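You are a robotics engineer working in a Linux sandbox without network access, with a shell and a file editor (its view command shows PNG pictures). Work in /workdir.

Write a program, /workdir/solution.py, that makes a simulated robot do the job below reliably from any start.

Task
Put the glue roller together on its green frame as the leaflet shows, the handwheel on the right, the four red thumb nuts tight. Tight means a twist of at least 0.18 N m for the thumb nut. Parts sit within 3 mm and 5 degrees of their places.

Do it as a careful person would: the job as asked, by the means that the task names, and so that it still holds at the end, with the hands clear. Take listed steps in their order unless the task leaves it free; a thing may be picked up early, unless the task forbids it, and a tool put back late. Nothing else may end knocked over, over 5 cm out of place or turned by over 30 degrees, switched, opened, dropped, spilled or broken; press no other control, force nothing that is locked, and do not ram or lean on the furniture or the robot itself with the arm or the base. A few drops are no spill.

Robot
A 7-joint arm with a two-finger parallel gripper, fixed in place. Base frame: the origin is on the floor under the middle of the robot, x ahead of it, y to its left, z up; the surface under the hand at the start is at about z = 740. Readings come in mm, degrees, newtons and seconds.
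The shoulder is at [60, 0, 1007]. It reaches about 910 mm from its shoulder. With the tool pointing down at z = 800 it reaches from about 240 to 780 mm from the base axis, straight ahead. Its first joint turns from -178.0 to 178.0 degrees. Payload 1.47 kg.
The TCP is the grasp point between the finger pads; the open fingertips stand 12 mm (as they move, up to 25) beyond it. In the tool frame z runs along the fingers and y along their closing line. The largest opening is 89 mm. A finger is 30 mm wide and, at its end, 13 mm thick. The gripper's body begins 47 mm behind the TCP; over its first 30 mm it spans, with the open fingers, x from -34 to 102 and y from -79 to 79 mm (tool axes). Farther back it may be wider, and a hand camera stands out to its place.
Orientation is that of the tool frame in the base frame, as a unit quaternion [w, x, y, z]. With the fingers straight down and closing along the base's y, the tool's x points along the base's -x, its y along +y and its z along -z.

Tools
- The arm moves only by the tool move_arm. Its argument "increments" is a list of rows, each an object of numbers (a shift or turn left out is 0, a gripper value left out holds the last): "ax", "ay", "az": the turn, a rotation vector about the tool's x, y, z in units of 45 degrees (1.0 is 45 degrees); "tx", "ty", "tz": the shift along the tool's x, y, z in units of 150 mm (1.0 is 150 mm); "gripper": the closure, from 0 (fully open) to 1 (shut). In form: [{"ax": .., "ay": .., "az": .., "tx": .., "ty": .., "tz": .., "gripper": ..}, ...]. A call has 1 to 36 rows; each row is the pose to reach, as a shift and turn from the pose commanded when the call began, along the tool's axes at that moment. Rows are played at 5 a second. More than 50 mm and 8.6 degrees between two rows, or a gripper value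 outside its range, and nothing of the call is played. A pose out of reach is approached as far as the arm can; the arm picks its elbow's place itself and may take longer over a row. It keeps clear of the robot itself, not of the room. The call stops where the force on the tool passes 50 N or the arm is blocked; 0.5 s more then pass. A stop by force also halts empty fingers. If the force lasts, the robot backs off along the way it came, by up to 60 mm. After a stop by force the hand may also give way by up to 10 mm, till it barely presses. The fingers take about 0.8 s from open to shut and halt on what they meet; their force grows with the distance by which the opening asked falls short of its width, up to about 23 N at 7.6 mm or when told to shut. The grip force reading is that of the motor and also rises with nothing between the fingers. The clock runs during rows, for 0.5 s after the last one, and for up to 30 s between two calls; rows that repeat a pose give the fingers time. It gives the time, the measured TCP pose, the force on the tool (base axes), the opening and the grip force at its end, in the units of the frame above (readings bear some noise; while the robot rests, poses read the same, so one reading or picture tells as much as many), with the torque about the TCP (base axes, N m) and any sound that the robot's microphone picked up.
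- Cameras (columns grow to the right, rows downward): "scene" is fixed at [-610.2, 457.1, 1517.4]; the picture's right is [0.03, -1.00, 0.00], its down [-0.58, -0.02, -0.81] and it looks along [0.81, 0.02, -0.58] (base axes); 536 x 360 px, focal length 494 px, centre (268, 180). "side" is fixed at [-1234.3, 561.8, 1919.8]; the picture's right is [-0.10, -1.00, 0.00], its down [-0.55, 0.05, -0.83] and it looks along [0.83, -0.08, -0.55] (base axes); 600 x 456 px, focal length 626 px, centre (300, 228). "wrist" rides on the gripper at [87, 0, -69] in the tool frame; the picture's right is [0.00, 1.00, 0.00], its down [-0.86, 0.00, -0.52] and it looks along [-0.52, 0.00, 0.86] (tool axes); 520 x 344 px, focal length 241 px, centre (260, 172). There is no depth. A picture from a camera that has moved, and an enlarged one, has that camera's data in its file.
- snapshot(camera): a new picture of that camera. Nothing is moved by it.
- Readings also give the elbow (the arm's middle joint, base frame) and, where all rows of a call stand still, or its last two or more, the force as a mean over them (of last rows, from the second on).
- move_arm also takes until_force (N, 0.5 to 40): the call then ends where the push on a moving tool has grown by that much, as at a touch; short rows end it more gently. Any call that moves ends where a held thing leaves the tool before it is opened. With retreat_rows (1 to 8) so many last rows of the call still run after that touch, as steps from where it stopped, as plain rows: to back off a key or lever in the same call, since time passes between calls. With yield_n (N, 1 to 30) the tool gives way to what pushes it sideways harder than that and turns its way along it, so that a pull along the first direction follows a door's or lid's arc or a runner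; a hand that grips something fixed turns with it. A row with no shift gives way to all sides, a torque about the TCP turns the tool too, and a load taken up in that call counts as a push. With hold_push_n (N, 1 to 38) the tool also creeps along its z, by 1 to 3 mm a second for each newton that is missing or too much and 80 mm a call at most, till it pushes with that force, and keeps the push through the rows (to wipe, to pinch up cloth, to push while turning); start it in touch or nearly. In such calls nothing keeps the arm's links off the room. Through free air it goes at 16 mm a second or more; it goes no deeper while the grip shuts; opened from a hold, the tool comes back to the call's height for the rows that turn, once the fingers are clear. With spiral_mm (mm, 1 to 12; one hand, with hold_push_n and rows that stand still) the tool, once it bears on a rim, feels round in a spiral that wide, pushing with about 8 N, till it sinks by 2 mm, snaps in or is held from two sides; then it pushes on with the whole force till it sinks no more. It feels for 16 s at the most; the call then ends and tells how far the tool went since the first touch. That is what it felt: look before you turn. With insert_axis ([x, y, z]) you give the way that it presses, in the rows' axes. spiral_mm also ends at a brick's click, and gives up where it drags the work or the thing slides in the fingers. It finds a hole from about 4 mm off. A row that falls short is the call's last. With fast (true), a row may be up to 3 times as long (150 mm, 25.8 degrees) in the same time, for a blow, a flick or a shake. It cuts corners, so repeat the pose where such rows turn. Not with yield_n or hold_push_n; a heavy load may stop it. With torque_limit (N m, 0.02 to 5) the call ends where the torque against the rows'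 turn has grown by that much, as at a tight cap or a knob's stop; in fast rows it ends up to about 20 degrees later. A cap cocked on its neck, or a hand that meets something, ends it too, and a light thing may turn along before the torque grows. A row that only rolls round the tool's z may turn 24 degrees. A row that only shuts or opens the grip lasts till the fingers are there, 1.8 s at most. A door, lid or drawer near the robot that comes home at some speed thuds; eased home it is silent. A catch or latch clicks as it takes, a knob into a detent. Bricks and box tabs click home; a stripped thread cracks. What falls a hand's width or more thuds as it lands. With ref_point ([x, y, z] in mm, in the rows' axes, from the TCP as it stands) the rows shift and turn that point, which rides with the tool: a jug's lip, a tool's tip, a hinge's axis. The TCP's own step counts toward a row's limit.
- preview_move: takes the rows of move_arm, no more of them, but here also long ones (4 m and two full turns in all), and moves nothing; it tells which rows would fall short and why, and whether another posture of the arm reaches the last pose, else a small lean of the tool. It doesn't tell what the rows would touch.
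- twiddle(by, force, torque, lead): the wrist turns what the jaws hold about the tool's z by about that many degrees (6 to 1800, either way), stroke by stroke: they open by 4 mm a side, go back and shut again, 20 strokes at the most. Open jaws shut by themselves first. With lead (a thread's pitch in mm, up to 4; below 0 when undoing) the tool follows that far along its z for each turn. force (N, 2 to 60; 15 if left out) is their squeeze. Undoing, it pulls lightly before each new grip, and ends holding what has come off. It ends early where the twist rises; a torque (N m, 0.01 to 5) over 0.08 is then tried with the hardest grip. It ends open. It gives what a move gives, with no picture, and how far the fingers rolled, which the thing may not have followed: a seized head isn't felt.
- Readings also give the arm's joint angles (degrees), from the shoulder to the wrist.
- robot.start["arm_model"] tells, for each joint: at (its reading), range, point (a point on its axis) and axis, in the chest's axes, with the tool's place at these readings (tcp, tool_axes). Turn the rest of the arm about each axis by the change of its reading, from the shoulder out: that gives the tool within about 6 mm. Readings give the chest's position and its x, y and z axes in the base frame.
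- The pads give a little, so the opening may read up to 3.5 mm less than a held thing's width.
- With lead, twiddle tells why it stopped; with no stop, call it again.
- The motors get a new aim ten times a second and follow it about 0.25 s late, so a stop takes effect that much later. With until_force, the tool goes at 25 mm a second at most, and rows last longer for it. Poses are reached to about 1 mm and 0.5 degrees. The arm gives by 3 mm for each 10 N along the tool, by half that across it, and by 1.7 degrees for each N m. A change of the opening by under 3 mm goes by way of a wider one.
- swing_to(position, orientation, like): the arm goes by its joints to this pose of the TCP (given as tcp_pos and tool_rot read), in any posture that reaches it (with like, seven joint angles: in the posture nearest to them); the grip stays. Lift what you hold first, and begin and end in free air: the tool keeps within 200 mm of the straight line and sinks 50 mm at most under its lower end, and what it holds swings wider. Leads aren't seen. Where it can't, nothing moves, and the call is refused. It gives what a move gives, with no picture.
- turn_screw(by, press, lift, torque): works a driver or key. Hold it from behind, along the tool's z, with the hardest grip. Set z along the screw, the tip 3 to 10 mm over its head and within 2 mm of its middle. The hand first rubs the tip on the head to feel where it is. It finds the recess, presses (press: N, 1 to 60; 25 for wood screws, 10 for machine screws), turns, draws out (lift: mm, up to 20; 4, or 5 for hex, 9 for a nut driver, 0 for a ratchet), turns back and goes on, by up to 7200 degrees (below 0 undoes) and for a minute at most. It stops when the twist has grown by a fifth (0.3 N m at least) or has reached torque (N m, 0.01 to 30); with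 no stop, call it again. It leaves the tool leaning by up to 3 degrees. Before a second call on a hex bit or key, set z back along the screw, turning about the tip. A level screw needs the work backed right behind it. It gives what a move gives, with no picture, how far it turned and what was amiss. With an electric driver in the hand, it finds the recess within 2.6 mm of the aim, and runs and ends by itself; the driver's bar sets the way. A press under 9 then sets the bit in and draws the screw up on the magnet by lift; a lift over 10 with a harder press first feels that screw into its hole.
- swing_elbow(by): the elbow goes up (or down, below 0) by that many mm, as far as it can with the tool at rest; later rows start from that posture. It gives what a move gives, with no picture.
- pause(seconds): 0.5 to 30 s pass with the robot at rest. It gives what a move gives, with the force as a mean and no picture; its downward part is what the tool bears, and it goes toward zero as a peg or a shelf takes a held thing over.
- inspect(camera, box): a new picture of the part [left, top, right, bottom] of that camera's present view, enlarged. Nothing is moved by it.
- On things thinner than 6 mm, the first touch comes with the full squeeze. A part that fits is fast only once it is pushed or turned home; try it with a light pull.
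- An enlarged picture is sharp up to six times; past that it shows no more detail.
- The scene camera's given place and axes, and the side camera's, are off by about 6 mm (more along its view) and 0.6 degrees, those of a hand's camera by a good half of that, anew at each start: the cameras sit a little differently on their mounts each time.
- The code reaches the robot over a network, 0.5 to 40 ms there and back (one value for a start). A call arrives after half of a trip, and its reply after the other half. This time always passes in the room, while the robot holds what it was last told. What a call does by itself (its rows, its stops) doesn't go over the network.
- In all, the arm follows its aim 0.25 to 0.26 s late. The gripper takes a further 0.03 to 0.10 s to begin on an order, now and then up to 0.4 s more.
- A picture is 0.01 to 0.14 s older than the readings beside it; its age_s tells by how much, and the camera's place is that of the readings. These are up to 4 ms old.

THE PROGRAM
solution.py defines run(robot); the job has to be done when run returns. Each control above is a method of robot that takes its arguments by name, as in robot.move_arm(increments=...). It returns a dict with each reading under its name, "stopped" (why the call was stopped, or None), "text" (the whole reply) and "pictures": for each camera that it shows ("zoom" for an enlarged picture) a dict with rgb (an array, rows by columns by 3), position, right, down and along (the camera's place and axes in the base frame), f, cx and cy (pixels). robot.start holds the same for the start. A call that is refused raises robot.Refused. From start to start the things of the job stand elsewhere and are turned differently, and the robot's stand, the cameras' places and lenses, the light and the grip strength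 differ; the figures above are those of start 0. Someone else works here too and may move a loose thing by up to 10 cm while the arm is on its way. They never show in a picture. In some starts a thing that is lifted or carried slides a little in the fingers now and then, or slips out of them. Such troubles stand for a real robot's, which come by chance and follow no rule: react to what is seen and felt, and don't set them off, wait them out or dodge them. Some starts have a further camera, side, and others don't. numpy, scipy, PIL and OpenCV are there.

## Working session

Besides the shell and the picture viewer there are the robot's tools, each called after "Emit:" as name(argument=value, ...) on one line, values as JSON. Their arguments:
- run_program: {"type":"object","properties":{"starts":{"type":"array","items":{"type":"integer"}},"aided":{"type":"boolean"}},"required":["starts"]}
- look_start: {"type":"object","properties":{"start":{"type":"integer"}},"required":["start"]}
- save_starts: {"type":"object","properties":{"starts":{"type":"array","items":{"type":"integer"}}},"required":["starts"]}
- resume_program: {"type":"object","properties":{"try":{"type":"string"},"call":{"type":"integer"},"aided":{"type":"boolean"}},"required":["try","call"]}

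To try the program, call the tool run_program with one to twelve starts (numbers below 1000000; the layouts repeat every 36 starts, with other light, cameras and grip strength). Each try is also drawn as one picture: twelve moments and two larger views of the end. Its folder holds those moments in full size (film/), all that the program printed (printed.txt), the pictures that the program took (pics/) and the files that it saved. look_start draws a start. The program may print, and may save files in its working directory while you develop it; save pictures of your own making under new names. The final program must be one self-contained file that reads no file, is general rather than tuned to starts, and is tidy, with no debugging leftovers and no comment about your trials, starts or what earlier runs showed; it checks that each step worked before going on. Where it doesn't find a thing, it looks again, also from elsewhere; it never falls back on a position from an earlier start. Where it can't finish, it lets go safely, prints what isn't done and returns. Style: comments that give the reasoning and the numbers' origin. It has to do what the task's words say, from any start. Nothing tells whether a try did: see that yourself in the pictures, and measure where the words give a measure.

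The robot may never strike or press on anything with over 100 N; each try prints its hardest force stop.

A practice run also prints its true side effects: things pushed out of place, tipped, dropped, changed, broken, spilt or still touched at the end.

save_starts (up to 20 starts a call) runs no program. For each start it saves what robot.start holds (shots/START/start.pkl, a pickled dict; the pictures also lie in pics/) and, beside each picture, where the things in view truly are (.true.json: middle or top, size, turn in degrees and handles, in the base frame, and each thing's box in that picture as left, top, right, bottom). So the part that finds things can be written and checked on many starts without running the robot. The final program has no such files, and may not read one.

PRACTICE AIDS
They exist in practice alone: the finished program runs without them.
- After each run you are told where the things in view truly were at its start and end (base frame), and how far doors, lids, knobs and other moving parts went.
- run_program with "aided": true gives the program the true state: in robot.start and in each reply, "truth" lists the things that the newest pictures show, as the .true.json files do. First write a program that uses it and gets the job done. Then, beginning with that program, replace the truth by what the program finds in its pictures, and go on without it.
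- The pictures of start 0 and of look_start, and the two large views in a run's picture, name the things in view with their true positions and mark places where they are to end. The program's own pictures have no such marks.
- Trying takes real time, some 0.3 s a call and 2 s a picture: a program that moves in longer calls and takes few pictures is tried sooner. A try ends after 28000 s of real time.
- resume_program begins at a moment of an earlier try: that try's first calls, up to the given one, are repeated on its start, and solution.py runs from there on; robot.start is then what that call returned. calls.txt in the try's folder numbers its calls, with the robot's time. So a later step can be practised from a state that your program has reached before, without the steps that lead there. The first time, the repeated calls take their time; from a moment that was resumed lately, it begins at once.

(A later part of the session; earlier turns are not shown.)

```bash
cd /workdir && cat src/10_geometry.py src/20_models.py
```

```text
import itertools
import re
from collections import Counter
from functools import lru_cache, reduce

import cv2
import numpy as np
from numpy.linalg import inv, norm
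from scipy.ndimage import binary_opening, gaussian_filter1d, median_filter
from scipy.spatial import cKDTree
from scipy.spatial.transform import Rotation


class Trouble(Exception):
    """A step did not work out; the text says what was seen or felt."""


class Lost(Trouble):
    """These things are not where they were believed to be."""

    def __init__(self, things, text):
        super().__init__(text)
        self.things = things


# ---------------------------------------------------------------- geometry
# Poses are 4 x 4 matrices; lengths are in mm and angles in degrees.

UP = np.array([0, 0, 1.])


def pose(shift=(0, 0, 0), turn=(0, 0, 0)):
    T = np.eye(4)
    T[:3, :3] = Rotation.from_rotvec(turn, degrees=True).as_matrix()
    T[:3, 3] = shift
    return T


def spin(axis, angle):
    return pose(turn=np.eye(3)[axis] * angle)


def raised(T, dz):
    return pose((0, 0, dz)) @ T


def turn_of(T):
    return Rotation.from_matrix(T[:3, :3]).as_rotvec(degrees=True)


def place(T, points):
    return np.asarray(points, float) @ T[:3, :3].T + T[:3, 3]


def wrap(angle):
    return (angle + 180) % 360 - 180


def bearing(v):
    return np.degrees(np.arctan2(v[1], v[0]))


def ring(centre, radius, n):
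    a = np.arange(n) * 2 * np.pi / n
    return np.c_[np.cos(a), np.sin(a)] * radius + centre


class Prism:
    """A convex outline drawn out along one axis. The lengthwise edges of a
    round one show only where they form its silhouette."""

    def __init__(self, outline, span, axis=2, round_=False):
        outline, n = np.array(outline, float), len(outline)
        order = np.roll([0, 1, 2], axis + 1)
        self.corners = np.vstack([np.c_[outline, np.full(n, z)] for z in sorted(span)])[:, order]
        e = np.roll(outline, -1, 0) - outline
        sides = np.c_[e[:, 1], -e[:, 0], np.zeros(n)] / norm(e, axis=1)[:, None]
        self.normals = np.vstack([sides, [[0, 0, -1], [0, 0, 1]]])[:, order]
        self.offsets = (self.corners @ self.normals.T).max(0)
        self.edges = []  # two corners, two faces, silhouette only
        for i in range(n):
            j = (i + 1) % n
            self.edges += [(i, j, i, n, False), (i + n, j + n, i, n + 1, False),
                           (j, j + n, i, j, round_)]


def spans(*sizes):
    """Each size is a (from, to) pair, or a half width about zero."""
    return np.array([sorted(s) if np.ndim(s) else (-s, s) for s in sizes], float)


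def box(x, y, z):
    (x0, x1), (y0, y1), span = spans(x, y, z)
    return Prism([(x0, y0), (x1, y0), (x1, y1), (x0, y1)], span)


def rod(centre, radius, span, axis=2, sides=None):
    return Prism(ring(centre, radius, sides or (32 if radius > 10 else 16)), span, axis, True)


class Shape:
    """Convex solids joined into one body, with points along its edges to
    match pictures and points all over it to keep clear of."""

    def __init__(self, solids, holes=(), step=2.0):
        self.solids = solids
        self.normals = np.vstack([s.normals for s in solids])
        self.offsets = np.concatenate([s.offsets for s in solids])
        self.first = np.cumsum([0] + [len(s.offsets) for s in solids[:-1]])
        corners = np.vstack([s.corners for s in solids])
        self.low, self.high = corners.min(0), corners.max(0)
        self.middle = (self.low + self.high) / 2
        self.corners = np.array(list(itertools.product(*zip(self.low, self.high))))
        rows = []
        for s in solids:
            for i, j, f, g, round_ in s.edges:
                a, e = s.corners[i], s.corners[j] - s.corners[i]
                n = max(1, int(norm(e) / step))
                rows += [[*(a + e * (k + .5) / n), *(e / norm(e)), *s.normals[f], *s.normals[g], round_]
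                         for k in range(n)]
        rows = np.array(rows)
        P, n1, n2 = rows[:, :3], rows[:, 6:9], rows[:, 9:12]
        # Where solids meet flush, their edges are none of the body's. Of the
        # three quadrants round an edge, none (ridge) or two (groove) are filled.
        filled = sum(self.contains(P + .05 * d).astype(int) for d in (n1 - 1.5 * n2, n2 - 1.5 * n1, n1 + n2))
        square = np.abs((n1 * n2).sum(1)) < .2
        groove = square & (filled == 2)
        keep = groove | np.where(square, filled == 0, ~self.contains(P + .05 * (n1 + n2)))
        rims = [[x + r * c, y + r * s, z, -s, c, 0, 0, 0, up, 0, 0, up, False]
                for x, y, z, r, up in holes for c, s in ring((0, 0), 1, 20)]
        rows = np.vstack([rows[keep], np.reshape(rims, (-1, 13))])
        self.points, self.tangents = rows[:, :3], rows[:, 3:6]
        self.n1, self.n2, self.round = rows[:, 6:9], rows[:, 9:12], rows[:, 12] > 0
        self.outward = (self.n1 + self.n2) / (1 + (self.n1 * self.n2).sum(1, keepdims=True))
        self.groove = np.r_[groove[keep], np.zeros(len(rims), bool)]
        self.skin = self._skin(max(3.0, step))

    def _skin(self, step):
        """Points on the faces, one to a cell of the given size."""
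        found = [self.points]
        for s in self.solids:
            low, high = s.corners.min(0), s.corners.max(0)
            axes = [np.linspace(a, b, int((b - a) / step) + 2) for a, b in zip(low, high)]
            grid = np.stack(np.meshgrid(*axes), -1).reshape(-1, 3)
            depth = (grid @ s.normals.T - s.offsets).max(1)
            found.append(grid[(depth < .01) & (depth > -step / 2)])
        found = np.vstack(found)
        return found[np.unique(np.round(found / step), axis=0, return_index=True)[1]]

    def distance(self, points):
        """About how far each point is outside the body; below 0 inside."""
        return np.maximum.reduceat(points @ self.normals.T - self.offsets, self.first, axis=1).min(1)

    def contains(self, points):
        return self.distance(points) < 0

    def first_hit(self, eye, rays):
        """How far each ray goes from eye till it meets the body; a million if it misses."""
        slope = rays @ self.normals.T
        slope[np.abs(slope) < 1e-9] = 1e-9
        t = (self.offsets - .02 - self.normals @ eye) / slope
        enter = np.maximum.reduceat(np.where(slope < 0, t, 0), self.first, axis=1)
        leave = np.minimum.reduceat(np.where(slope > 0, t, 1e6), self.first, axis=1)
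        return np.where(enter < leave, enter, 1e6).min(1)

    def hides(self, eye, points):
        """Which points lie behind the body, seen from eye."""
        length = norm(points - eye, axis=1)
        return self.first_hit(eye, (points - eye) / length[:, None]) < length - .4

    def edges_seen(self, eye, most):
        """Up to `most` of the edge points that show from eye."""
        f1, f2 = [(n * (eye - self.points)).sum(1) > 0 for n in (self.n1, self.n2)]
        i = np.flatnonzero(np.where(self.round, f1 != f2, f1 | f2 | self.groove))
        i = i[::len(i) // most + 1]
        return i[~self.hides(eye, self.points[i])]


# ---------------------------------------------------------------- the things
# Sizes were measured in close-up pictures. A standing thing's origin is the
# middle of its underside; a roller's is the middle of its barrel. The frame's
# x runs to the right as seen from its label, its y to the back.

SIDES = (-1, 1)


def frame_shape():
    solids = [box(108, (-112, 56), (0, 12))]
    for a in SIDES:
        solids += [box((79 * a, 91 * a), 47, (12, 29)),                          # sill
                   rod((42 * a, -80), 8, (12, 64)), rod((42 * a, -80), 9, (64, 66)),
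                   rod((42 * a, -80), 3.8, (66, 71.5)),                          # column, cap and pin
                   box((69 * a, 74 * a), 12, (12, 17)),                          # trough's end stop
                   box((72 * a, 79 * a), (21, 25.2), (41, 67)),                  # wiper's slot
                   box((72 * a, 79 * a), (31.8, 36), (41, 67))]
        for b in SIDES:
            solids += [box((79.1 * a, 90.9 * a), (12.5 * b, 47 * b), (29, 144)),  # post
                       rod((85 * a, 33 * b), 3, (144, 169)),                     # stud
                       box((37 * a, 53 * a), (30 * b, 34.6 * b), (12, 17))]      # trough's side stop
    return Shape(solids, step=3)


def block_shape(height, notch_below, notch_above):
    """H in plan, to slide between two posts; a notch takes a roller's shaft."""
    low, high = 5.5 * notch_below, height - 5.5 * notch_above
    solids = [box(6.5, 11.9, (low, high))]
    for a in SIDES:
        solids.append(box((6.5 * a, 9.8 * a), 16.9, (low, high)))
        for span in [(0, low)] * notch_below + [(high, height)] * notch_above:
            solids.append(box(6.5, (6.5 * a, 11.9 * a), span))
            solids += [box((6.5 * b, 9.8 * b), (6.5 * a, 16.9 * a), span) for b in SIDES]
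    return Shape(solids, step=1.5)


def roller_shape(wheel):
    solids = [rod((0, 0), 22, (-55.5, 55.5), 0), rod((0, 0), 5, (-101, 112 if wheel else 101), 0)]
    solids += [rod((0, 0), 8, (63.2 * a, 73.1 * a), 0) for a in SIDES]
    return Shape(solids + [rod((0, 0), 25.6, (111.7, 125), 0)] * wheel, step=2.5)


def trough_shape():
    walls = [s for a in SIDES for s in (box(67.7, (26.9 * a, 28.7 * a), (2, 28)),
                                        box((65.9 * a, 67.7 * a), 26.9, (2, 28)))]
    return Shape([box(67.7, 28.7, (0, 2))] + walls, step=2.5)


def drilled(solids, spots, radius, thickness):
    holes = [(x, y, z, radius, up) for x, y in spots for z, up in ((0, -1), (thickness, 1))]
    return Shape(solids, holes)


def rest_shape(x, y, rail_x, rail_y, rail_top):
    rails = [box(rail_x, (rail_y[0] * a, rail_y[1] * a), (7.7, rail_top)) for a in SIDES]
    return Shape([box(x, y, (0, 7.7))] + rails, step=3)


def cradle_shape():
    forks = [box((80 * a, 90 * a), 14, (7.7, 33)) for a in SIDES]
    forks += [box((80 * a, 90 * a), (6 * b, 14 * b), (33, 41)) for a in SIDES for b in SIDES]
    return Shape([box(100, 26, (0, 7.7))] + forks, step=3)


class Kind:
    """What is known of one sort of thing.
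    handles: pairs of faces to grip, each as (pose, width, half length, heights);
        the fingers close along that pose's y
    period: the turn about its z after which it looks the same
    two_way: it is the same upside down
    rests: heights above the bench at which its origin is to be expected
    balance: the x of its centre of mass"""

    def __init__(self, name, count, colour, shape, handles=(), period=180, two_way=False, rests=(0,), balance=0):
        self.name, self.count, self.colour, self.shape, self.handles = name, count, colour, shape, handles
        self.period, self.rests = period, rests
        self.centre = np.array([balance, 0, shape.middle[2]])
        self.radius = norm((shape.high - shape.low)[:2]) / 2
        self.symmetries = [spin(2, a) for a in range(0, 360, period)]
        if two_way:
            over = pose(shape.middle) @ spin(0, 180) @ pose(-shape.middle)
            self.symmetries += [S @ over for S in self.symmetries]

    def postures(self, tumbled=False):
        """How the thing is laid out or, once tumbled, the other sides it can
        lie on: its turn and its height above the bench."""
        if not tumbled:
            return [pose((0, 0, z)) for z in self.rests]
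        found, ups = [], [] if self.rests[0] else [UP]
        for turn in ((0, 0, 0), (180, 0, 0), (90, 0, 0), (-90, 0, 0), (0, 90, 0), (0, -90, 0)):
            R = pose(turn=turn) @ spin(2, 15 * (self.period == 30))  # a nut lies on a flat
            if all(norm(S[:3, :3] @ R[2, :3] - up) > .3 for S in self.symmetries for up in ups):
                ups.append(R[2, :3])
                middle, skin = place(R, self.shape.middle), place(R, self.shape.skin)
                found.append(pose((-middle[0], -middle[1], -skin[:, 2].min())) @ R)
        return found


def block_kind(name, colour, height, notch_below, notch_above):
    heights = (2 * notch_below, height - 2 * notch_above)
    return Kind(name, 2, colour, block_shape(height, notch_below, notch_above),
                [(ALONG_X, 20, 17, heights), (ALONG_Y, 34, 10, (0, height))],
                two_way=notch_below and notch_above)


ALONG_X, ALONG_Y = spin(2, 90), np.eye(4)
BARREL = [(ALONG_Y, 44, 55.5, (0, 0))]
FRAME = Kind("frame", 1, "green", frame_shape(), period=360)
BRASS = block_kind("brass bearing block", "brass", 20, False, True)
SPACER = block_kind("white spacer block", "metal", 74, True, True)
BLACK = block_kind("black bearing block", "black", 22, True, False)
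TROUGH = Kind("glue trough", 1, "metal", trough_shape(),
              [(ALONG_Y, 58, 68, (0, 28))] + [(pose((0, 28 * a, 0)), 2, 64, (4, 28)) for a in SIDES])
STEEL = Kind("steel glue roller", 1, "steel", roller_shape(True), BARREL, period=360, rests=(38,), balance=12)
RUBBER = Kind("rubber roller", 1, "black", roller_shape(False), BARREL, rests=(38,))
FEED = Kind("feed table", 1, "metal", drilled(
    [box(65.6, 26.9, (0, 6))] + [box((54.5 * a, 65.6 * a), 26.9, (6, 20)) for a in SIDES],
    [(-42, 0), (42, 0)], 4.7, 6),
    [(ALONG_Y, 54, 66, (0, 6))] + [(pose((60 * a, 0, 0)) @ ALONG_X, 11, 27, (8, 20)) for a in SIDES], rests=(12,))
WIPER = Kind("orange wiper bar", 1, "orange", Shape([box(78, 2.8, (0, 34))]),
             [(ALONG_Y, 6, 78, (0, 34))], two_way=True, rests=(8,))
BRIDGE = Kind("bridge bar", 2, "metal", drilled([box(9.9, 46.9, (0, 9))], [(0, -33), (0, 33)], 4.05, 9),
              [(ALONG_X, 20, 47, (0, 9))], two_way=True, rests=(16.7,))
NUT = Kind("thumb nut", 4, "red",
           Shape([rod((0, 0), 13.55, (5, 17), sides=12), rod((0, 0), 6, (0, 5))],
                 [(0, 0, 17, 3.35, 1), (0, 0, 0, 3.35, -1)], step=1.5),
           [(spin(2, a), 26.2, 3.5, (5, 17)) for a in range(15, 180, 30)], period=30)
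PARTS = [BRASS, TROUGH, STEEL, FEED, WIPER, SPACER, RUBBER, BLACK, BRIDGE, NUT]
CRADLE = Kind("roller cradle", 2, "wood", cradle_shape())
FEED_REST = Kind("feed table's rest", 1, "wood", rest_shape(40, 70, 30, (21, 29), 16.5))
REST_UNDER = {STEEL: CRADLE, RUBBER: CRADLE,
              WIPER: Kind("wiper bar's stand", 1, "wood", rest_shape(70, 18, 50, (3, 10), 15)),
              BRIDGE: Kind("bridge bars' rest", 1, "wood", rest_shape(50, 52, 42, (16, 24), 16.7))}

# ---------------------------------------------------------------- the hand

OPENING = 88.8
CAMERA = pose((87, 0, -69)) @ spin(1, -31.2) @ spin(2, 90)  # in the tool frame
FOCAL = 241


def tip_depth(gap):
    """How far the fingertips stand beyond the TCP: they swing on 51 mm links."""
    return np.sqrt(51 ** 2 - (gap / 2 - 9) ** 2) - 25.7


def finger_boxes(gap, play=0):
    """The room that the fingers take as they open from gap by play a side."""
    tip, inner, outer = max(tip_depth(gap), tip_depth(gap + 2 * play)), gap / 2, gap / 2 + play
    return [b for a in SIDES for b in (
        spans(15.5, (inner * a, (outer + 8.5) * a), (tip - 41, tip)),            # pad and its plate
        spans(7.5, (inner * a, (outer + 15) * a), (tip - 45, tip - 8)),          # backing
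        spans(14, (min(inner + 5, 22) * a, (outer + 20) * a), (-50, tip - 41)),  # link
        spans(10, (inner * a, (outer + 36) * a), (-60, tip - 46)))]              # heel


BODY_BOXES = [spans(25.5, 51, (-75, -46.5)), spans(29, 53, (-100, -72)), spans(40, 55, (-260, -100)),
              spans(7, 87, (-92, -43)),                                          # outer knuckles
              spans((72, 111), 19, (-102, -62)), spans((25, 85), 8, (-135, -92)),  # camera, its arm
              spans((-56, -28), 22, (-130, -80))]                                # cable box


@lru_cache(None)
def hand_boxes(gap, play=0):
    return np.array(finger_boxes(gap, play) + BODY_BOXES)


@lru_cache(16)
def fingers_shape(gap):
    """The fingers as the wrist camera sees them, with a millimetre to spare."""
    return Shape([box(*(b + [-1, 1])) for b in finger_boxes(gap)], step=20)
```

```bash
cd /workdir && cat src/30_vision.py src/40_arm.py
```

```text
# ---------------------------------------------------------------- pictures

BENCH_RGB = np.array([100., 124., 157.])  # the bench's blue when grey things look grey
DIRECTIONS = 8                            # of edges, over half a turn


def ramp(x, zero, one):
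    return np.clip((x - zero) / (one - zero), 0, 1)


def colour_share(rgb, colour):
    """0 to 1: how well balanced colours fit a paint. Ratios of the channels
    hold in shade and glare; brightness only parts black from metal."""
    r, g, b = np.moveaxis(np.log(rgb + 6), -1, 0)
    warm, yellow, light = r - g, g - b, rgb.mean(-1)
    grey = ramp(warm + yellow, -.3, -.2) * ramp(warm + yellow, .42, .3) * ramp(warm - yellow, -.2, -.12)
    return {
        "bench": lambda: (ramp(warm + yellow, -.2, -.3) * ramp(warm + yellow, -.9, -.75)
                          * ramp(yellow, -.08, -.14) * ramp(light, 25, 40)),
        "green": lambda: ramp(warm, -.06, -.12) * ramp(yellow, -.14, -.07),
        "red": lambda: ramp(warm - yellow, .3, .5),
        "orange": lambda: ramp(warm, .25, .4) * ramp(yellow, .13, .25),
        "brass": lambda: ramp(yellow, .25, .45) * ramp(yellow - 1.6 * warm, 0, .15),
        "wood": lambda: ramp(yellow, .15, .25) * ramp(warm, .08, .15) * ramp(warm, .6, .5),
        "metal": lambda: grey * ramp(light, 45, 70),
        "steel": lambda: grey * ramp(light, 20, 40),
        "black": lambda: np.maximum(grey * ramp(light, 125, 95), ramp(light, 70, 58) * ramp(yellow, .25, .1)),
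    }[colour]()


class View:
    """One picture, with the camera's pose and colours balanced on the bench."""

    def __init__(self, picture, mount=np.eye(4), fingers=None, balance=None):
        u, _, vt = np.linalg.svd(np.c_[picture["right"], picture["down"], picture["along"]])
        self.given = pose(picture["position"])
        self.given[:3, :3] = u @ vt
        self.T = self.given @ mount
        self.f = picture["f"]
        self.centre = np.array([picture["cx"], picture["cy"]]) - .5
        self.fingers = [fingers] if fingers else []
        rgb = picture["rgb"].astype(np.float32)
        self.size = np.array(rgb.shape[1::-1])
        self.balance = self._balance(rgb, balance)
        self.rgb = (rgb * self.balance).astype(np.float32)
        self.maps = {}

    @staticmethod
    def _balance(rgb, known):
        pixels = rgb[::3, ::3].reshape(-1, 3)
        r, g, b = pixels.T
        blue = pixels[(b > 1.15 * r) & (b > 1.06 * g) & (b < 1.9 * r) & (g > 1.03 * r) & (b > 50)]
        if len(blue) < .04 * len(pixels):
            return np.ones(3) if known is None else known
        return BENCH_RGB / np.median(blue, axis=0)

    @property
    def eye(self):
        return self.T[:3, 3]

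    def project(self, points):
        q = (points - self.eye) @ self.T[:3, :3]
        return q[..., :2] / np.maximum(q[..., 2:], 1) * self.f + self.centre

    def rays(self, uv):
        uv = (np.asarray(uv, float) - self.centre) / self.f
        rays = np.concatenate([uv, np.ones_like(uv[..., :1])], -1) @ self.T[:3, :3].T
        return rays / norm(rays, axis=-1, keepdims=True)

    def on_level(self, uv, z):
        """Where the rays through these pixels meet the height z."""
        rays = self.rays(uv)
        return self.eye + rays * (z - self.eye[2]) / np.minimum(rays[..., 2:], -.15)

    def pixel(self, point):
        """The size of a pixel at that point, in mm."""
        return (point - self.eye) @ self.T[:3, 2] / self.f

    def shows(self, points, others=()):
        uv = self.project(points)
        clear = ((uv > 3) & (uv < self.size - 4)).all(1)
        for shape, T in self.fingers + list(others):
            if clear.any() and self._may_hide(shape, T, points[clear]):
                back = inv(T)
                clear[clear] = ~shape.hides(place(back, self.eye), place(back, points[clear]))
        return clear

    def _may_hide(self, shape, T, points):
        a, b = self.project(place(T, shape.corners)), self.project(points)
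        return (a.min(0) < b.max(0)).all() and (b.min(0) < a.max(0)).all()

    def sample(self, uv):
        uv = np.asarray(uv, np.float32)
        return cv2.remap(self.rgb, uv[..., 0], uv[..., 1], cv2.INTER_LINEAR, borderMode=cv2.BORDER_REPLICATE)

    def match_edges(self, shape, T, reach, others, most=450):
        """For the shape's visible edge points: the point's number, the edge's
        normal in the picture, the offset along it to the likeliest edge, its
        contrast, and whether the edge is sure to show (on the outline, or
        round a face that is turned up)."""
        eye = place(inv(T), self.eye)
        i = shape.edges_seen(eye, most)
        points = place(T, shape.points[i])
        uv = self.project(points)
        tangent = self.project(points + shape.tangents[i] @ T[:3, :3].T) - uv
        length = norm(tangent, axis=1)
        keep = self.shows(points, others) & (length * self.pixel(T[:3, 3]) > .25)  # not seen end on
        if keep.sum() < 8:
            return None
        i, uv, tangent = i[keep], uv[keep], tangent[keep] / length[keep, None]
        normal = tangent[:, ::-1] * [1, -1]
        steps = np.arange(-int(2 * reach) - 5, int(2 * reach) + 6) / 2
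        line = uv[:, None] + steps[:, None] * normal[:, None]
        profile = sum(self.sample(line + k * tangent[:, None]) for k in (-1.5, 0, 1.5)) / 3
        slope = 2 * norm(gaussian_filter1d(profile, 1.4, axis=1, order=1, mode="nearest"), axis=2)
        left, mid, right, steps = slope[:, :-2], slope[:, 1:-1], slope[:, 2:], steps[1:-1]
        peak = (mid >= left) & (mid > right) & (np.abs(steps) <= reach)
        best = np.arange(len(uv)), np.argmax(peak * mid / (mid + 8) * np.exp(-(steps / reach) ** 2), axis=1)
        a, b, c = left[best], mid[best], right[best]
        offset = steps[best[1]] + np.clip((a - c) / np.minimum(a - 2 * b + c, -1e-6), -1, 1) / 4
        f1, f2 = [(n[i] * (eye - shape.points[i])).sum(1) > 0 for n in (shape.n1, shape.n2)]
        upper = np.maximum(shape.n1[i] @ T[2, :3], shape.n2[i] @ T[2, :3]) > .7
        return i, normal, offset, b * peak[best], (f1 != f2) | upper & ~shape.groove[i]

    def silhouettes(self, bodies):
        mask = np.zeros(self.size[::-1], np.uint8)
        for shape, T in bodies:
            for solid in shape.solids:
                corners = self.project(place(T, solid.corners)).round().astype(np.int32)
                cv2.fillConvexPoly(mask, cv2.convexHull(corners), 1)
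        return mask

    def level_map(self, z, cell):
        """The picture laid flat on the height z: the first cell's place, each
        cell's pixel, its colour, whether it shows, and edge strength by direction."""
        if (z, cell) not in self.maps:
            corners = self.on_level(np.array([[0, 0], [0, 1], [1, 0], [1, 1]]) * self.size, z)[:, :2]
            low = np.maximum(corners.min(0), self.eye[:2] - 600)
            high = np.minimum(corners.max(0), self.eye[:2] + 600)
            x, y = np.meshgrid(*[np.arange(a, b, cell) for a, b in zip(low, high)])
            uv = self.project(np.dstack([x, y, np.full_like(x, z)])).astype(np.float32)
            valid = cv2.remap(1 - self.silhouettes(self.fingers), uv, None, cv2.INTER_NEAREST) > 0
            rgb = cv2.GaussianBlur(self.sample(uv), (0, 0), .7)
            gx, gy = [cv2.Sobel(rgb, -1, *d, scale=1 / 8) for d in ((1, 0), (0, 1))]
            across = [np.sqrt((gx * np.float32(c) + gy * np.float32(s)) ** 2 @ np.ones(3, np.float32))
                      for c, s in ring((0, 0), 1, 2 * DIRECTIONS)[:DIRECTIONS]]
            edges = []
            for k in range(DIRECTIONS):  # an edge changes across its direction, not along it
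                e = np.maximum(across[k - DIRECTIONS // 2] - 1.5 * across[k], 0) * valid
                edges.append(cv2.GaussianBlur(e / (e + 5), (0, 0), .8).astype(np.float16))
            self.maps[z, cell] = low, uv, rgb, valid, np.array(edges)
        return self.maps[z, cell]


# ---------------------------------------------------------------- fitting models

# How far a pose may be from its first guess: mm along and degrees about x, y, z.
GROW = .15
STANDING = (20, 20, .05, .05, .05, 20)
TUMBLED = (20, 20, 15, 12, 12, 20)


def fit(shape, T, views, reaches, spread=STANDING, others=(), axes=np.eye(3), mount=None):
    """Moves a shape until its edges lie on those in the pictures, searching
    less far (mm) each round. With a mount, the camera's seat on the hand is
    fitted too and returned as well. Glare and rounded corners make a thing
    look a little stouter or slimmer; lest that be taken for a change of
    distance, it is an unknown of its own, the first."""
    spread = np.r_[GROW, spread, [] if mount is None else [3, 3, 3, .4, .4, .4]]
    scale = np.r_[1, np.resize([1, 1, 1, *[np.pi / 180] * 3], len(spread) - 1)]
    total = np.zeros(len(spread))
    for reach in reaches:
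        middle = place(T, shape.middle)
        slopes, misses, weights, widths = [], [], [], []
        for view in views:
            pixels = np.clip(reach / max(view.pixel(middle), .01), 2, 30)
            found = view.match_edges(shape, T, pixels, others)
            if found is None:
                continue
            i, normal, offset, contrast, _ = found
            points = place(T, shape.points[i])
            q = (points - view.eye) @ view.T[:3, :3]
            g = np.c_[normal, -(normal * q[:, :2]).sum(1) / q[:, 2]] * view.f / q[:, 2:]
            h = g @ view.T[:3, :3].T
            stouter = (h @ T[:3, :3] * shape.outward[i]).sum(1)
            slope = np.c_[stouter, h @ axes, np.cross(points - middle, h) @ axes, -g, -np.cross(q, g)]
            slopes.append(slope[:, :len(spread)] * scale)
            misses.append(offset)
            # Neighbouring points err alike: a picture counts as about 100 good ones.
            weights.append(contrast / (contrast + 6) * (contrast > 1) * min(1, 100 / len(q)))
            widths.append(np.full(len(q), pixels / 3))
        if not slopes:
            break
        J, miss, weight, width = map(np.concatenate, (slopes, misses, weights, widths))
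        step = np.zeros(len(spread))
        for _ in range(6):
            w = weight / (1 + ((miss - J @ step) / width) ** 2) ** 2 / np.maximum(width, 1)
            step = np.linalg.solve(J.T @ (J * w[:, None]) + np.diag(spread ** -2.),
                                   J.T @ (w * miss) - total / spread ** 2)
        total[1:] += step[1:]
        T = pose(middle + axes @ step[1:4], axes @ step[4:7]) @ pose(-middle) @ T
        if mount is not None:
            mount = mount @ pose(step[7:10], step[10:])
            for view in views:
                view.T = view.given @ mount
    return T if mount is None else (T, mount)


def agreement(kind, T, views, others=()):
    """0 to 1: the share of a thing's outline found in the pictures, times the
    share of its surface that has its colour. None if too little of it shows."""
    shape, edges, ways, paint, shown = kind.shape, [], [], [], 0
    skin = shape.skin[::len(shape.skin) // 200 + 1]
    for view in views:
        eye = place(inv(T), view.eye)
        clear = view.shows(place(T, skin[~shape.hides(eye, skin)]), others)
        slack = max(1., .003 * view.f)  # pixels: the camera's aim is known to about 0.17 degrees
        found = view.match_edges(shape, T, 2.5 * slack, others) if clear.sum() > 4 else None
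        if found is None:
            continue
        i, _, offset, contrast, sure = found
        edges += list((ramp(np.abs(offset), 1.5 * slack, .6 * slack) * ramp(contrast, 1, 3))[sure])
        ways += list(np.abs(shape.tangents[i[sure]]).argmax(1))
        # Colour is read well inside the outline, where nothing else is in front.
        inner = cv2.findNonZero(cv2.erode(view.silhouettes([(shape, T)]), np.ones((int(2 * slack + 1) | 1,) * 2)))
        if inner is not None:
            uv = inner[::len(inner) // 150 + 1].reshape(-1, 2)
            rays = view.rays(uv)
            depth = shape.first_hit(eye, rays @ T[:3, :3])
            col, row = uv[view.shows(view.eye + rays * depth[:, None], others)].T
            paint += list(colour_share(view.rgb[row, col], kind.colour))
        shown = max(shown, clear.mean())
    if shown < .2 or not edges or not paint:
        return None
    # A bar's short ends count for more than their length, or it could slide along
    # itself. Bright paints are dark on their shaded sides, but black is dark all over.
    outline = np.average(edges, weights=np.bincount(ways)[ways] ** -.6)
    return outline * ramp(np.mean(paint), *((.4, .8) if kind.colour == "black" else (.1, .55)))


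def guesses(kind, rest, view, level, allowed, known, most=4):
    """Likely poses of a thing that lies as `rest` does (its turn and height
    above the bench), at any allowed place and heading in one picture from
    above. `known` masks the pixels of things already found."""
    shape = kind.shape
    above = place(inv(rest), (0, 1, 5000))
    points = place(rest, shape.points)
    radius = norm(points[:, :2], axis=1).max()
    cell = 1. if radius < 55 else 2.
    low, uv, rgb, valid, edges = view.level_map(level, cell)
    known = cv2.remap(known, uv, None, cv2.INTER_NEAREST) > 0
    # Parts lie on the wooden rests, so what they cover may well be wood.
    paint = np.where(known, np.float32(.5 * (kind.colour == "wood")), colour_share(rgb, kind.colour)) * valid

    i = shape.edges_seen(above, 10000)
    upward = np.maximum(shape.n1[i] @ rest[2, :3], shape.n2[i] @ rest[2, :3]) > .3
    tangent = shape.tangents[i] @ rest[:3, :3].T
    keep = np.flatnonzero((upward | shape.round[i]) & (np.abs(tangent[:, 2]) < .7))
    keep = keep[np.linspace(0, len(keep) - 1, 70).astype(int)]
    rim, rim_angle = points[i][keep], np.degrees(np.arctan2(tangent[keep, 1], tangent[keep, 0]))
    top = shape.skin[~shape.hides(above, shape.skin)]
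    top = place(rest, top[np.linspace(0, len(top) - 1, 24).astype(int)]) * [.85, .85, 1]

    # Only places that have the thing's colour about them are tried.
    height = np.median(top[:, 2])
    eye_height = view.eye[2] - level
    row, col = 2 * np.argwhere(cv2.blur(paint, (11, 11))[::2, ::2] > .4).T
    spots = (low + np.c_[col, row] * cell - view.eye[:2]) * (1 - height / eye_height)
    spots = spots[allowed(spots + view.eye[:2])].astype(np.float32)

    def cells(spots, model):
        flat = (spots[:, None] + model[:, :2]) * (eye_height / (eye_height - model[:, 2:])) + view.eye[:2]
        col, row = np.moveaxis(np.round((flat - low) / cell).astype(int), -1, 0)
        return np.clip(row, 0, len(paint) - 1), np.clip(col, 0, paint.shape[1] - 1)

    found = []
    period = kind.period if abs(rest[2, 2]) > .9 else 360
    for heading in np.linspace(0, period, int(np.radians(period) * radius / (2.5 * cell)) + 1, endpoint=False):
        turn = spin(2, heading)
        share = paint[cells(spots, place(turn, top))].mean(1)
        near = np.flatnonzero(share > .4)
        direction = np.round((rim_angle + heading) * DIRECTIONS / 180).astype(int) % DIRECTIONS
        score = edges[(direction, *cells(spots[near], place(turn, rim)))].mean(1, dtype=np.float32)
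        score *= ramp(share[near], 0, .7)
        found += [(score[k], heading, spots[near[k]] + view.eye[:2]) for k in np.argsort(-score)[:30]]
    best = []
    for score, heading, spot in sorted(found, key=lambda f: -f[0]):
        if score < .12 or len(best) == most:
            break
        if all(norm(spot - T[:2, 3]) > 15 for _, T in best):
            best.append((score, pose((*spot, level), (0, 0, heading)) @ rest))
    return best


# ---------------------------------------------------------------- the arm

DOWN = pose(turn=(0, 180, 0))  # tool pointing down, its camera looking along +x
TWIST_LIMIT = 150              # of the last joint's 175; the rest is for the elbow's own choice
FOREARM_ROOM = 90              # the wrist's housing reaches 71 mm from its middle
ELBOW_ROOM = 160               # behind the shoulder: the robot's stand is that wide, a wall may be next


def dot(a, b):
    return (a * b).sum(-1, keepdims=True)


def across(v, axis):
    """The direction of what is left of v square to the axis."""
    v = v - dot(v, axis) * axis / dot(axis, axis)
    return v / np.sqrt(dot(v, v) + 1e-12)


def heading_and_lean(T):
    """Splits a tool pose into a turn about the vertical and a lean after it."""
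    q = Rotation.from_matrix((T @ DOWN)[:3, :3]).as_quat()
    heading = np.degrees(2 * np.arctan2(q[2], q[3]))
    return heading, turn_of(spin(2, -heading) @ T @ DOWN)


def tool_pose(position, heading, lean=(0, 0, 0)):
    return pose(position, (0, 0, heading)) @ pose(turn=lean) @ DOWN


class Arm:
    """Moves the tool along straight lines and keeps track of its aim."""

    def __init__(self, robot):
        self.robot = robot
        self.closure = 0.0
        self.read(robot.start)
        self.aim, self.moves = self.at.copy(), 1
        model = robot.start["arm_model"]
        joints, tcp = np.array(model["point"]), np.array(model["tcp"])
        along = np.array(model["tool_axes"])[2]
        self.shoulder = joints[1] + robot.start["chest position"]
        self.span = norm(joints[3] - joints[1]) + norm(joints[5] - joints[3])
        self.hand_length = (tcp - joints[5]) @ along
        self.wrist_offset = norm(np.cross(tcp - joints[5], along))

    def read(self, reply):
        self.reply = reply
        w, x, y, z = reply["tool_rot"]
        self.at = pose(reply["tcp_pos"], Rotation.from_quat([x, y, z, w]).as_rotvec(degrees=True))
        self.gap = reply["finger_gap"]
        self.force = np.array(reply.get("mean force", reply["contact_force"]))
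        return reply

    def skeleton(self, T):
        """At a tool pose, or at each of many, with the elbow on top: where wrist
        and elbow are from the shoulder, and the way from the wrist to the tool's axis."""
        z = T[..., :3, 2]
        hand = T[..., :3, 3] - self.hand_length * z - self.shoulder
        out = across(hand, z)
        # The wrist's offset lies in the plane of forearm and tool axis, and
        # the forearm depends on it in turn: a few rounds settle both.
        for _ in range(4):
            wrist = hand - self.wrist_offset * out
            bend = np.sqrt(np.maximum(self.span ** 2 - dot(wrist, wrist), 0)) / 2
            elbow = .46 * wrist + across(UP, wrist) * bend  # the upper arm is 46 % of the span
            out = across(wrist - elbow, z)
        return wrist, elbow, out

    def posture(self, T):
        """How far the arm is stretched there (1 is straight), the last joint's
        angle, and how far the elbow stands out behind the shoulder."""
        wrist, elbow, out = self.skeleton(T)
        twist = -np.degrees(np.arctan2(dot(out, T[..., :3, 1]), dot(out, T[..., :3, 0])))
        return norm(wrist, axis=-1) / self.span, twist[..., 0], -dot(elbow, across(wrist, UP))[..., 0]

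    def clears(self, T, space):
        """Whether the forearm is free at a tool pose; it comes low when the tool leans outward."""
        wrist, elbow, _ = self.skeleton(T)
        return space.distance_to_line(self.shoulder + wrist, self.shoulder + elbow) > FOREARM_ROOM

    def reaches(self, T):
        stretch, twist, behind = self.posture(T)
        return (.3 < stretch) & (stretch < .985) & (np.abs(twist) < TWIST_LIMIT) & (behind < ELBOW_ROOM)

    def play(self, path, **options):
        """One move_arm call through these poses; returns why it stopped, if it did."""
        rows = []
        for T in path:
            step = inv(self.aim) @ T
            values = [*step[:3, 3] / 150, *turn_of(step) / 45, self.closure]
            rows.append(dict(zip(("tx", "ty", "tz", "ax", "ay", "az", "gripper"), map(float, values))))
        length = norm(path[-1][:3, 3] - self.aim[:3, 3])
        stopped = self.read(self.robot.move_arm(increments=rows, **options))["stopped"]
        miss = inv(path[-1]) @ self.at
        if stopped or norm(miss[:3, 3]) > 6 or norm(turn_of(miss)) > 2:
            self.lose_aim()
        elif length > 1 and norm(self.force) < 4:
            # Each move lands about half a millimetre from its aim, at random:
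            # a running mean of the misses tells where the aim really is. After
            # a long move, along axes known to 0.2 degrees, the reading tells more.
            self.moves += 1
            share = max(1 / self.moves, .15)
            self.aim = path[-1] @ pose(miss[:3, 3] * np.clip(length / 400, share, 1), turn_of(miss) * share)
        else:
            self.aim = path[-1]
        return stopped

    def lose_aim(self):
        self.aim, self.moves = self.at.copy(), 1

    def line(self, goal, stride, swing):
        """Poses from the aim to the goal, turning the way the last joint allows."""
        start = self.aim
        (h0, lean0), (h1, lean1) = heading_and_lean(start), heading_and_lean(goal)
        twist = self.reply["joint angles"][6] + wrap(
            bearing(goal[:3, 3] - self.shoulder) - bearing(start[:3, 3] - self.shoulder))
        turn = wrap(h1 - h0)
        if abs(twist - turn) > 170:
            turn = min(turn - 360, turn, turn + 360, key=lambda t: abs(twist - t))
        shift = goal[:3, 3] - start[:3, 3]
        n = int(max(norm(shift) / stride, (abs(turn) + norm(lean1 - lean0)) / swing)) + 1
        return [tool_pose(start[:3, 3] + shift * s, h0 + turn * s, lean0 + (lean1 - lean0) * s)
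                for s in np.arange(1, n + 1) / n]

    def move(self, goal, stride=40, swing=8, **options):
        """Goes to the goal in a line; returns why it stopped short, if it did."""
        for _ in range(30):
            path = self.line(goal, stride, swing)
            # Under half a turn to a call keeps each row's rotation vector unambiguous.
            most = 20 if stride > 5 else 33
            stopped = self.play(path[:most] + [path[:most][-1]] * 3, **options)
            if stopped or len(path) <= most:
                return stopped
        return "no headway"

    def go(self, goal, **options):
        """A move through free air, which has to arrive."""
        for _ in range(3):
            stopped = self.move(goal, **options)
            # An arm that lags while its elbow shifts is told as blocked too, but by nothing.
            if stopped and not ("blocked;" in stopped and norm(self.force) < 8):
                raise Trouble(f"the arm was stopped: {stopped}")
            if norm(self.at[:3, 3] - goal[:3, 3]) < 3 and norm(turn_of(inv(goal) @ self.at)) < 1.5:
                return
            self.lose_aim()
        raise Trouble("the arm fell short of a pose")

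    def elbow_aside(self):
        wrist = self.at[:3, 3] - self.hand_length * self.at[:3, 2] - self.shoulder
        return abs(np.cross(UP, wrist) @ (self.reply["elbow"] - self.shoulder)) / norm(wrist[:2])

    def raise_elbow(self):
        """Left to itself the elbow drifts to the side, toward the room."""
        if self.elbow_aside() > 70:
            self.read(self.robot.swing_elbow(by=100))
            self.lose_aim()

    def fingers(self, gap):
        self.closure = float(np.clip(1 - gap / OPENING, 0, 1))
        self.play([self.aim] * 5)

    def twiddle(self, **options):
        stopped = self.read(self.robot.twiddle(**options))["stopped"]
        self.lose_aim()
        return stopped
```

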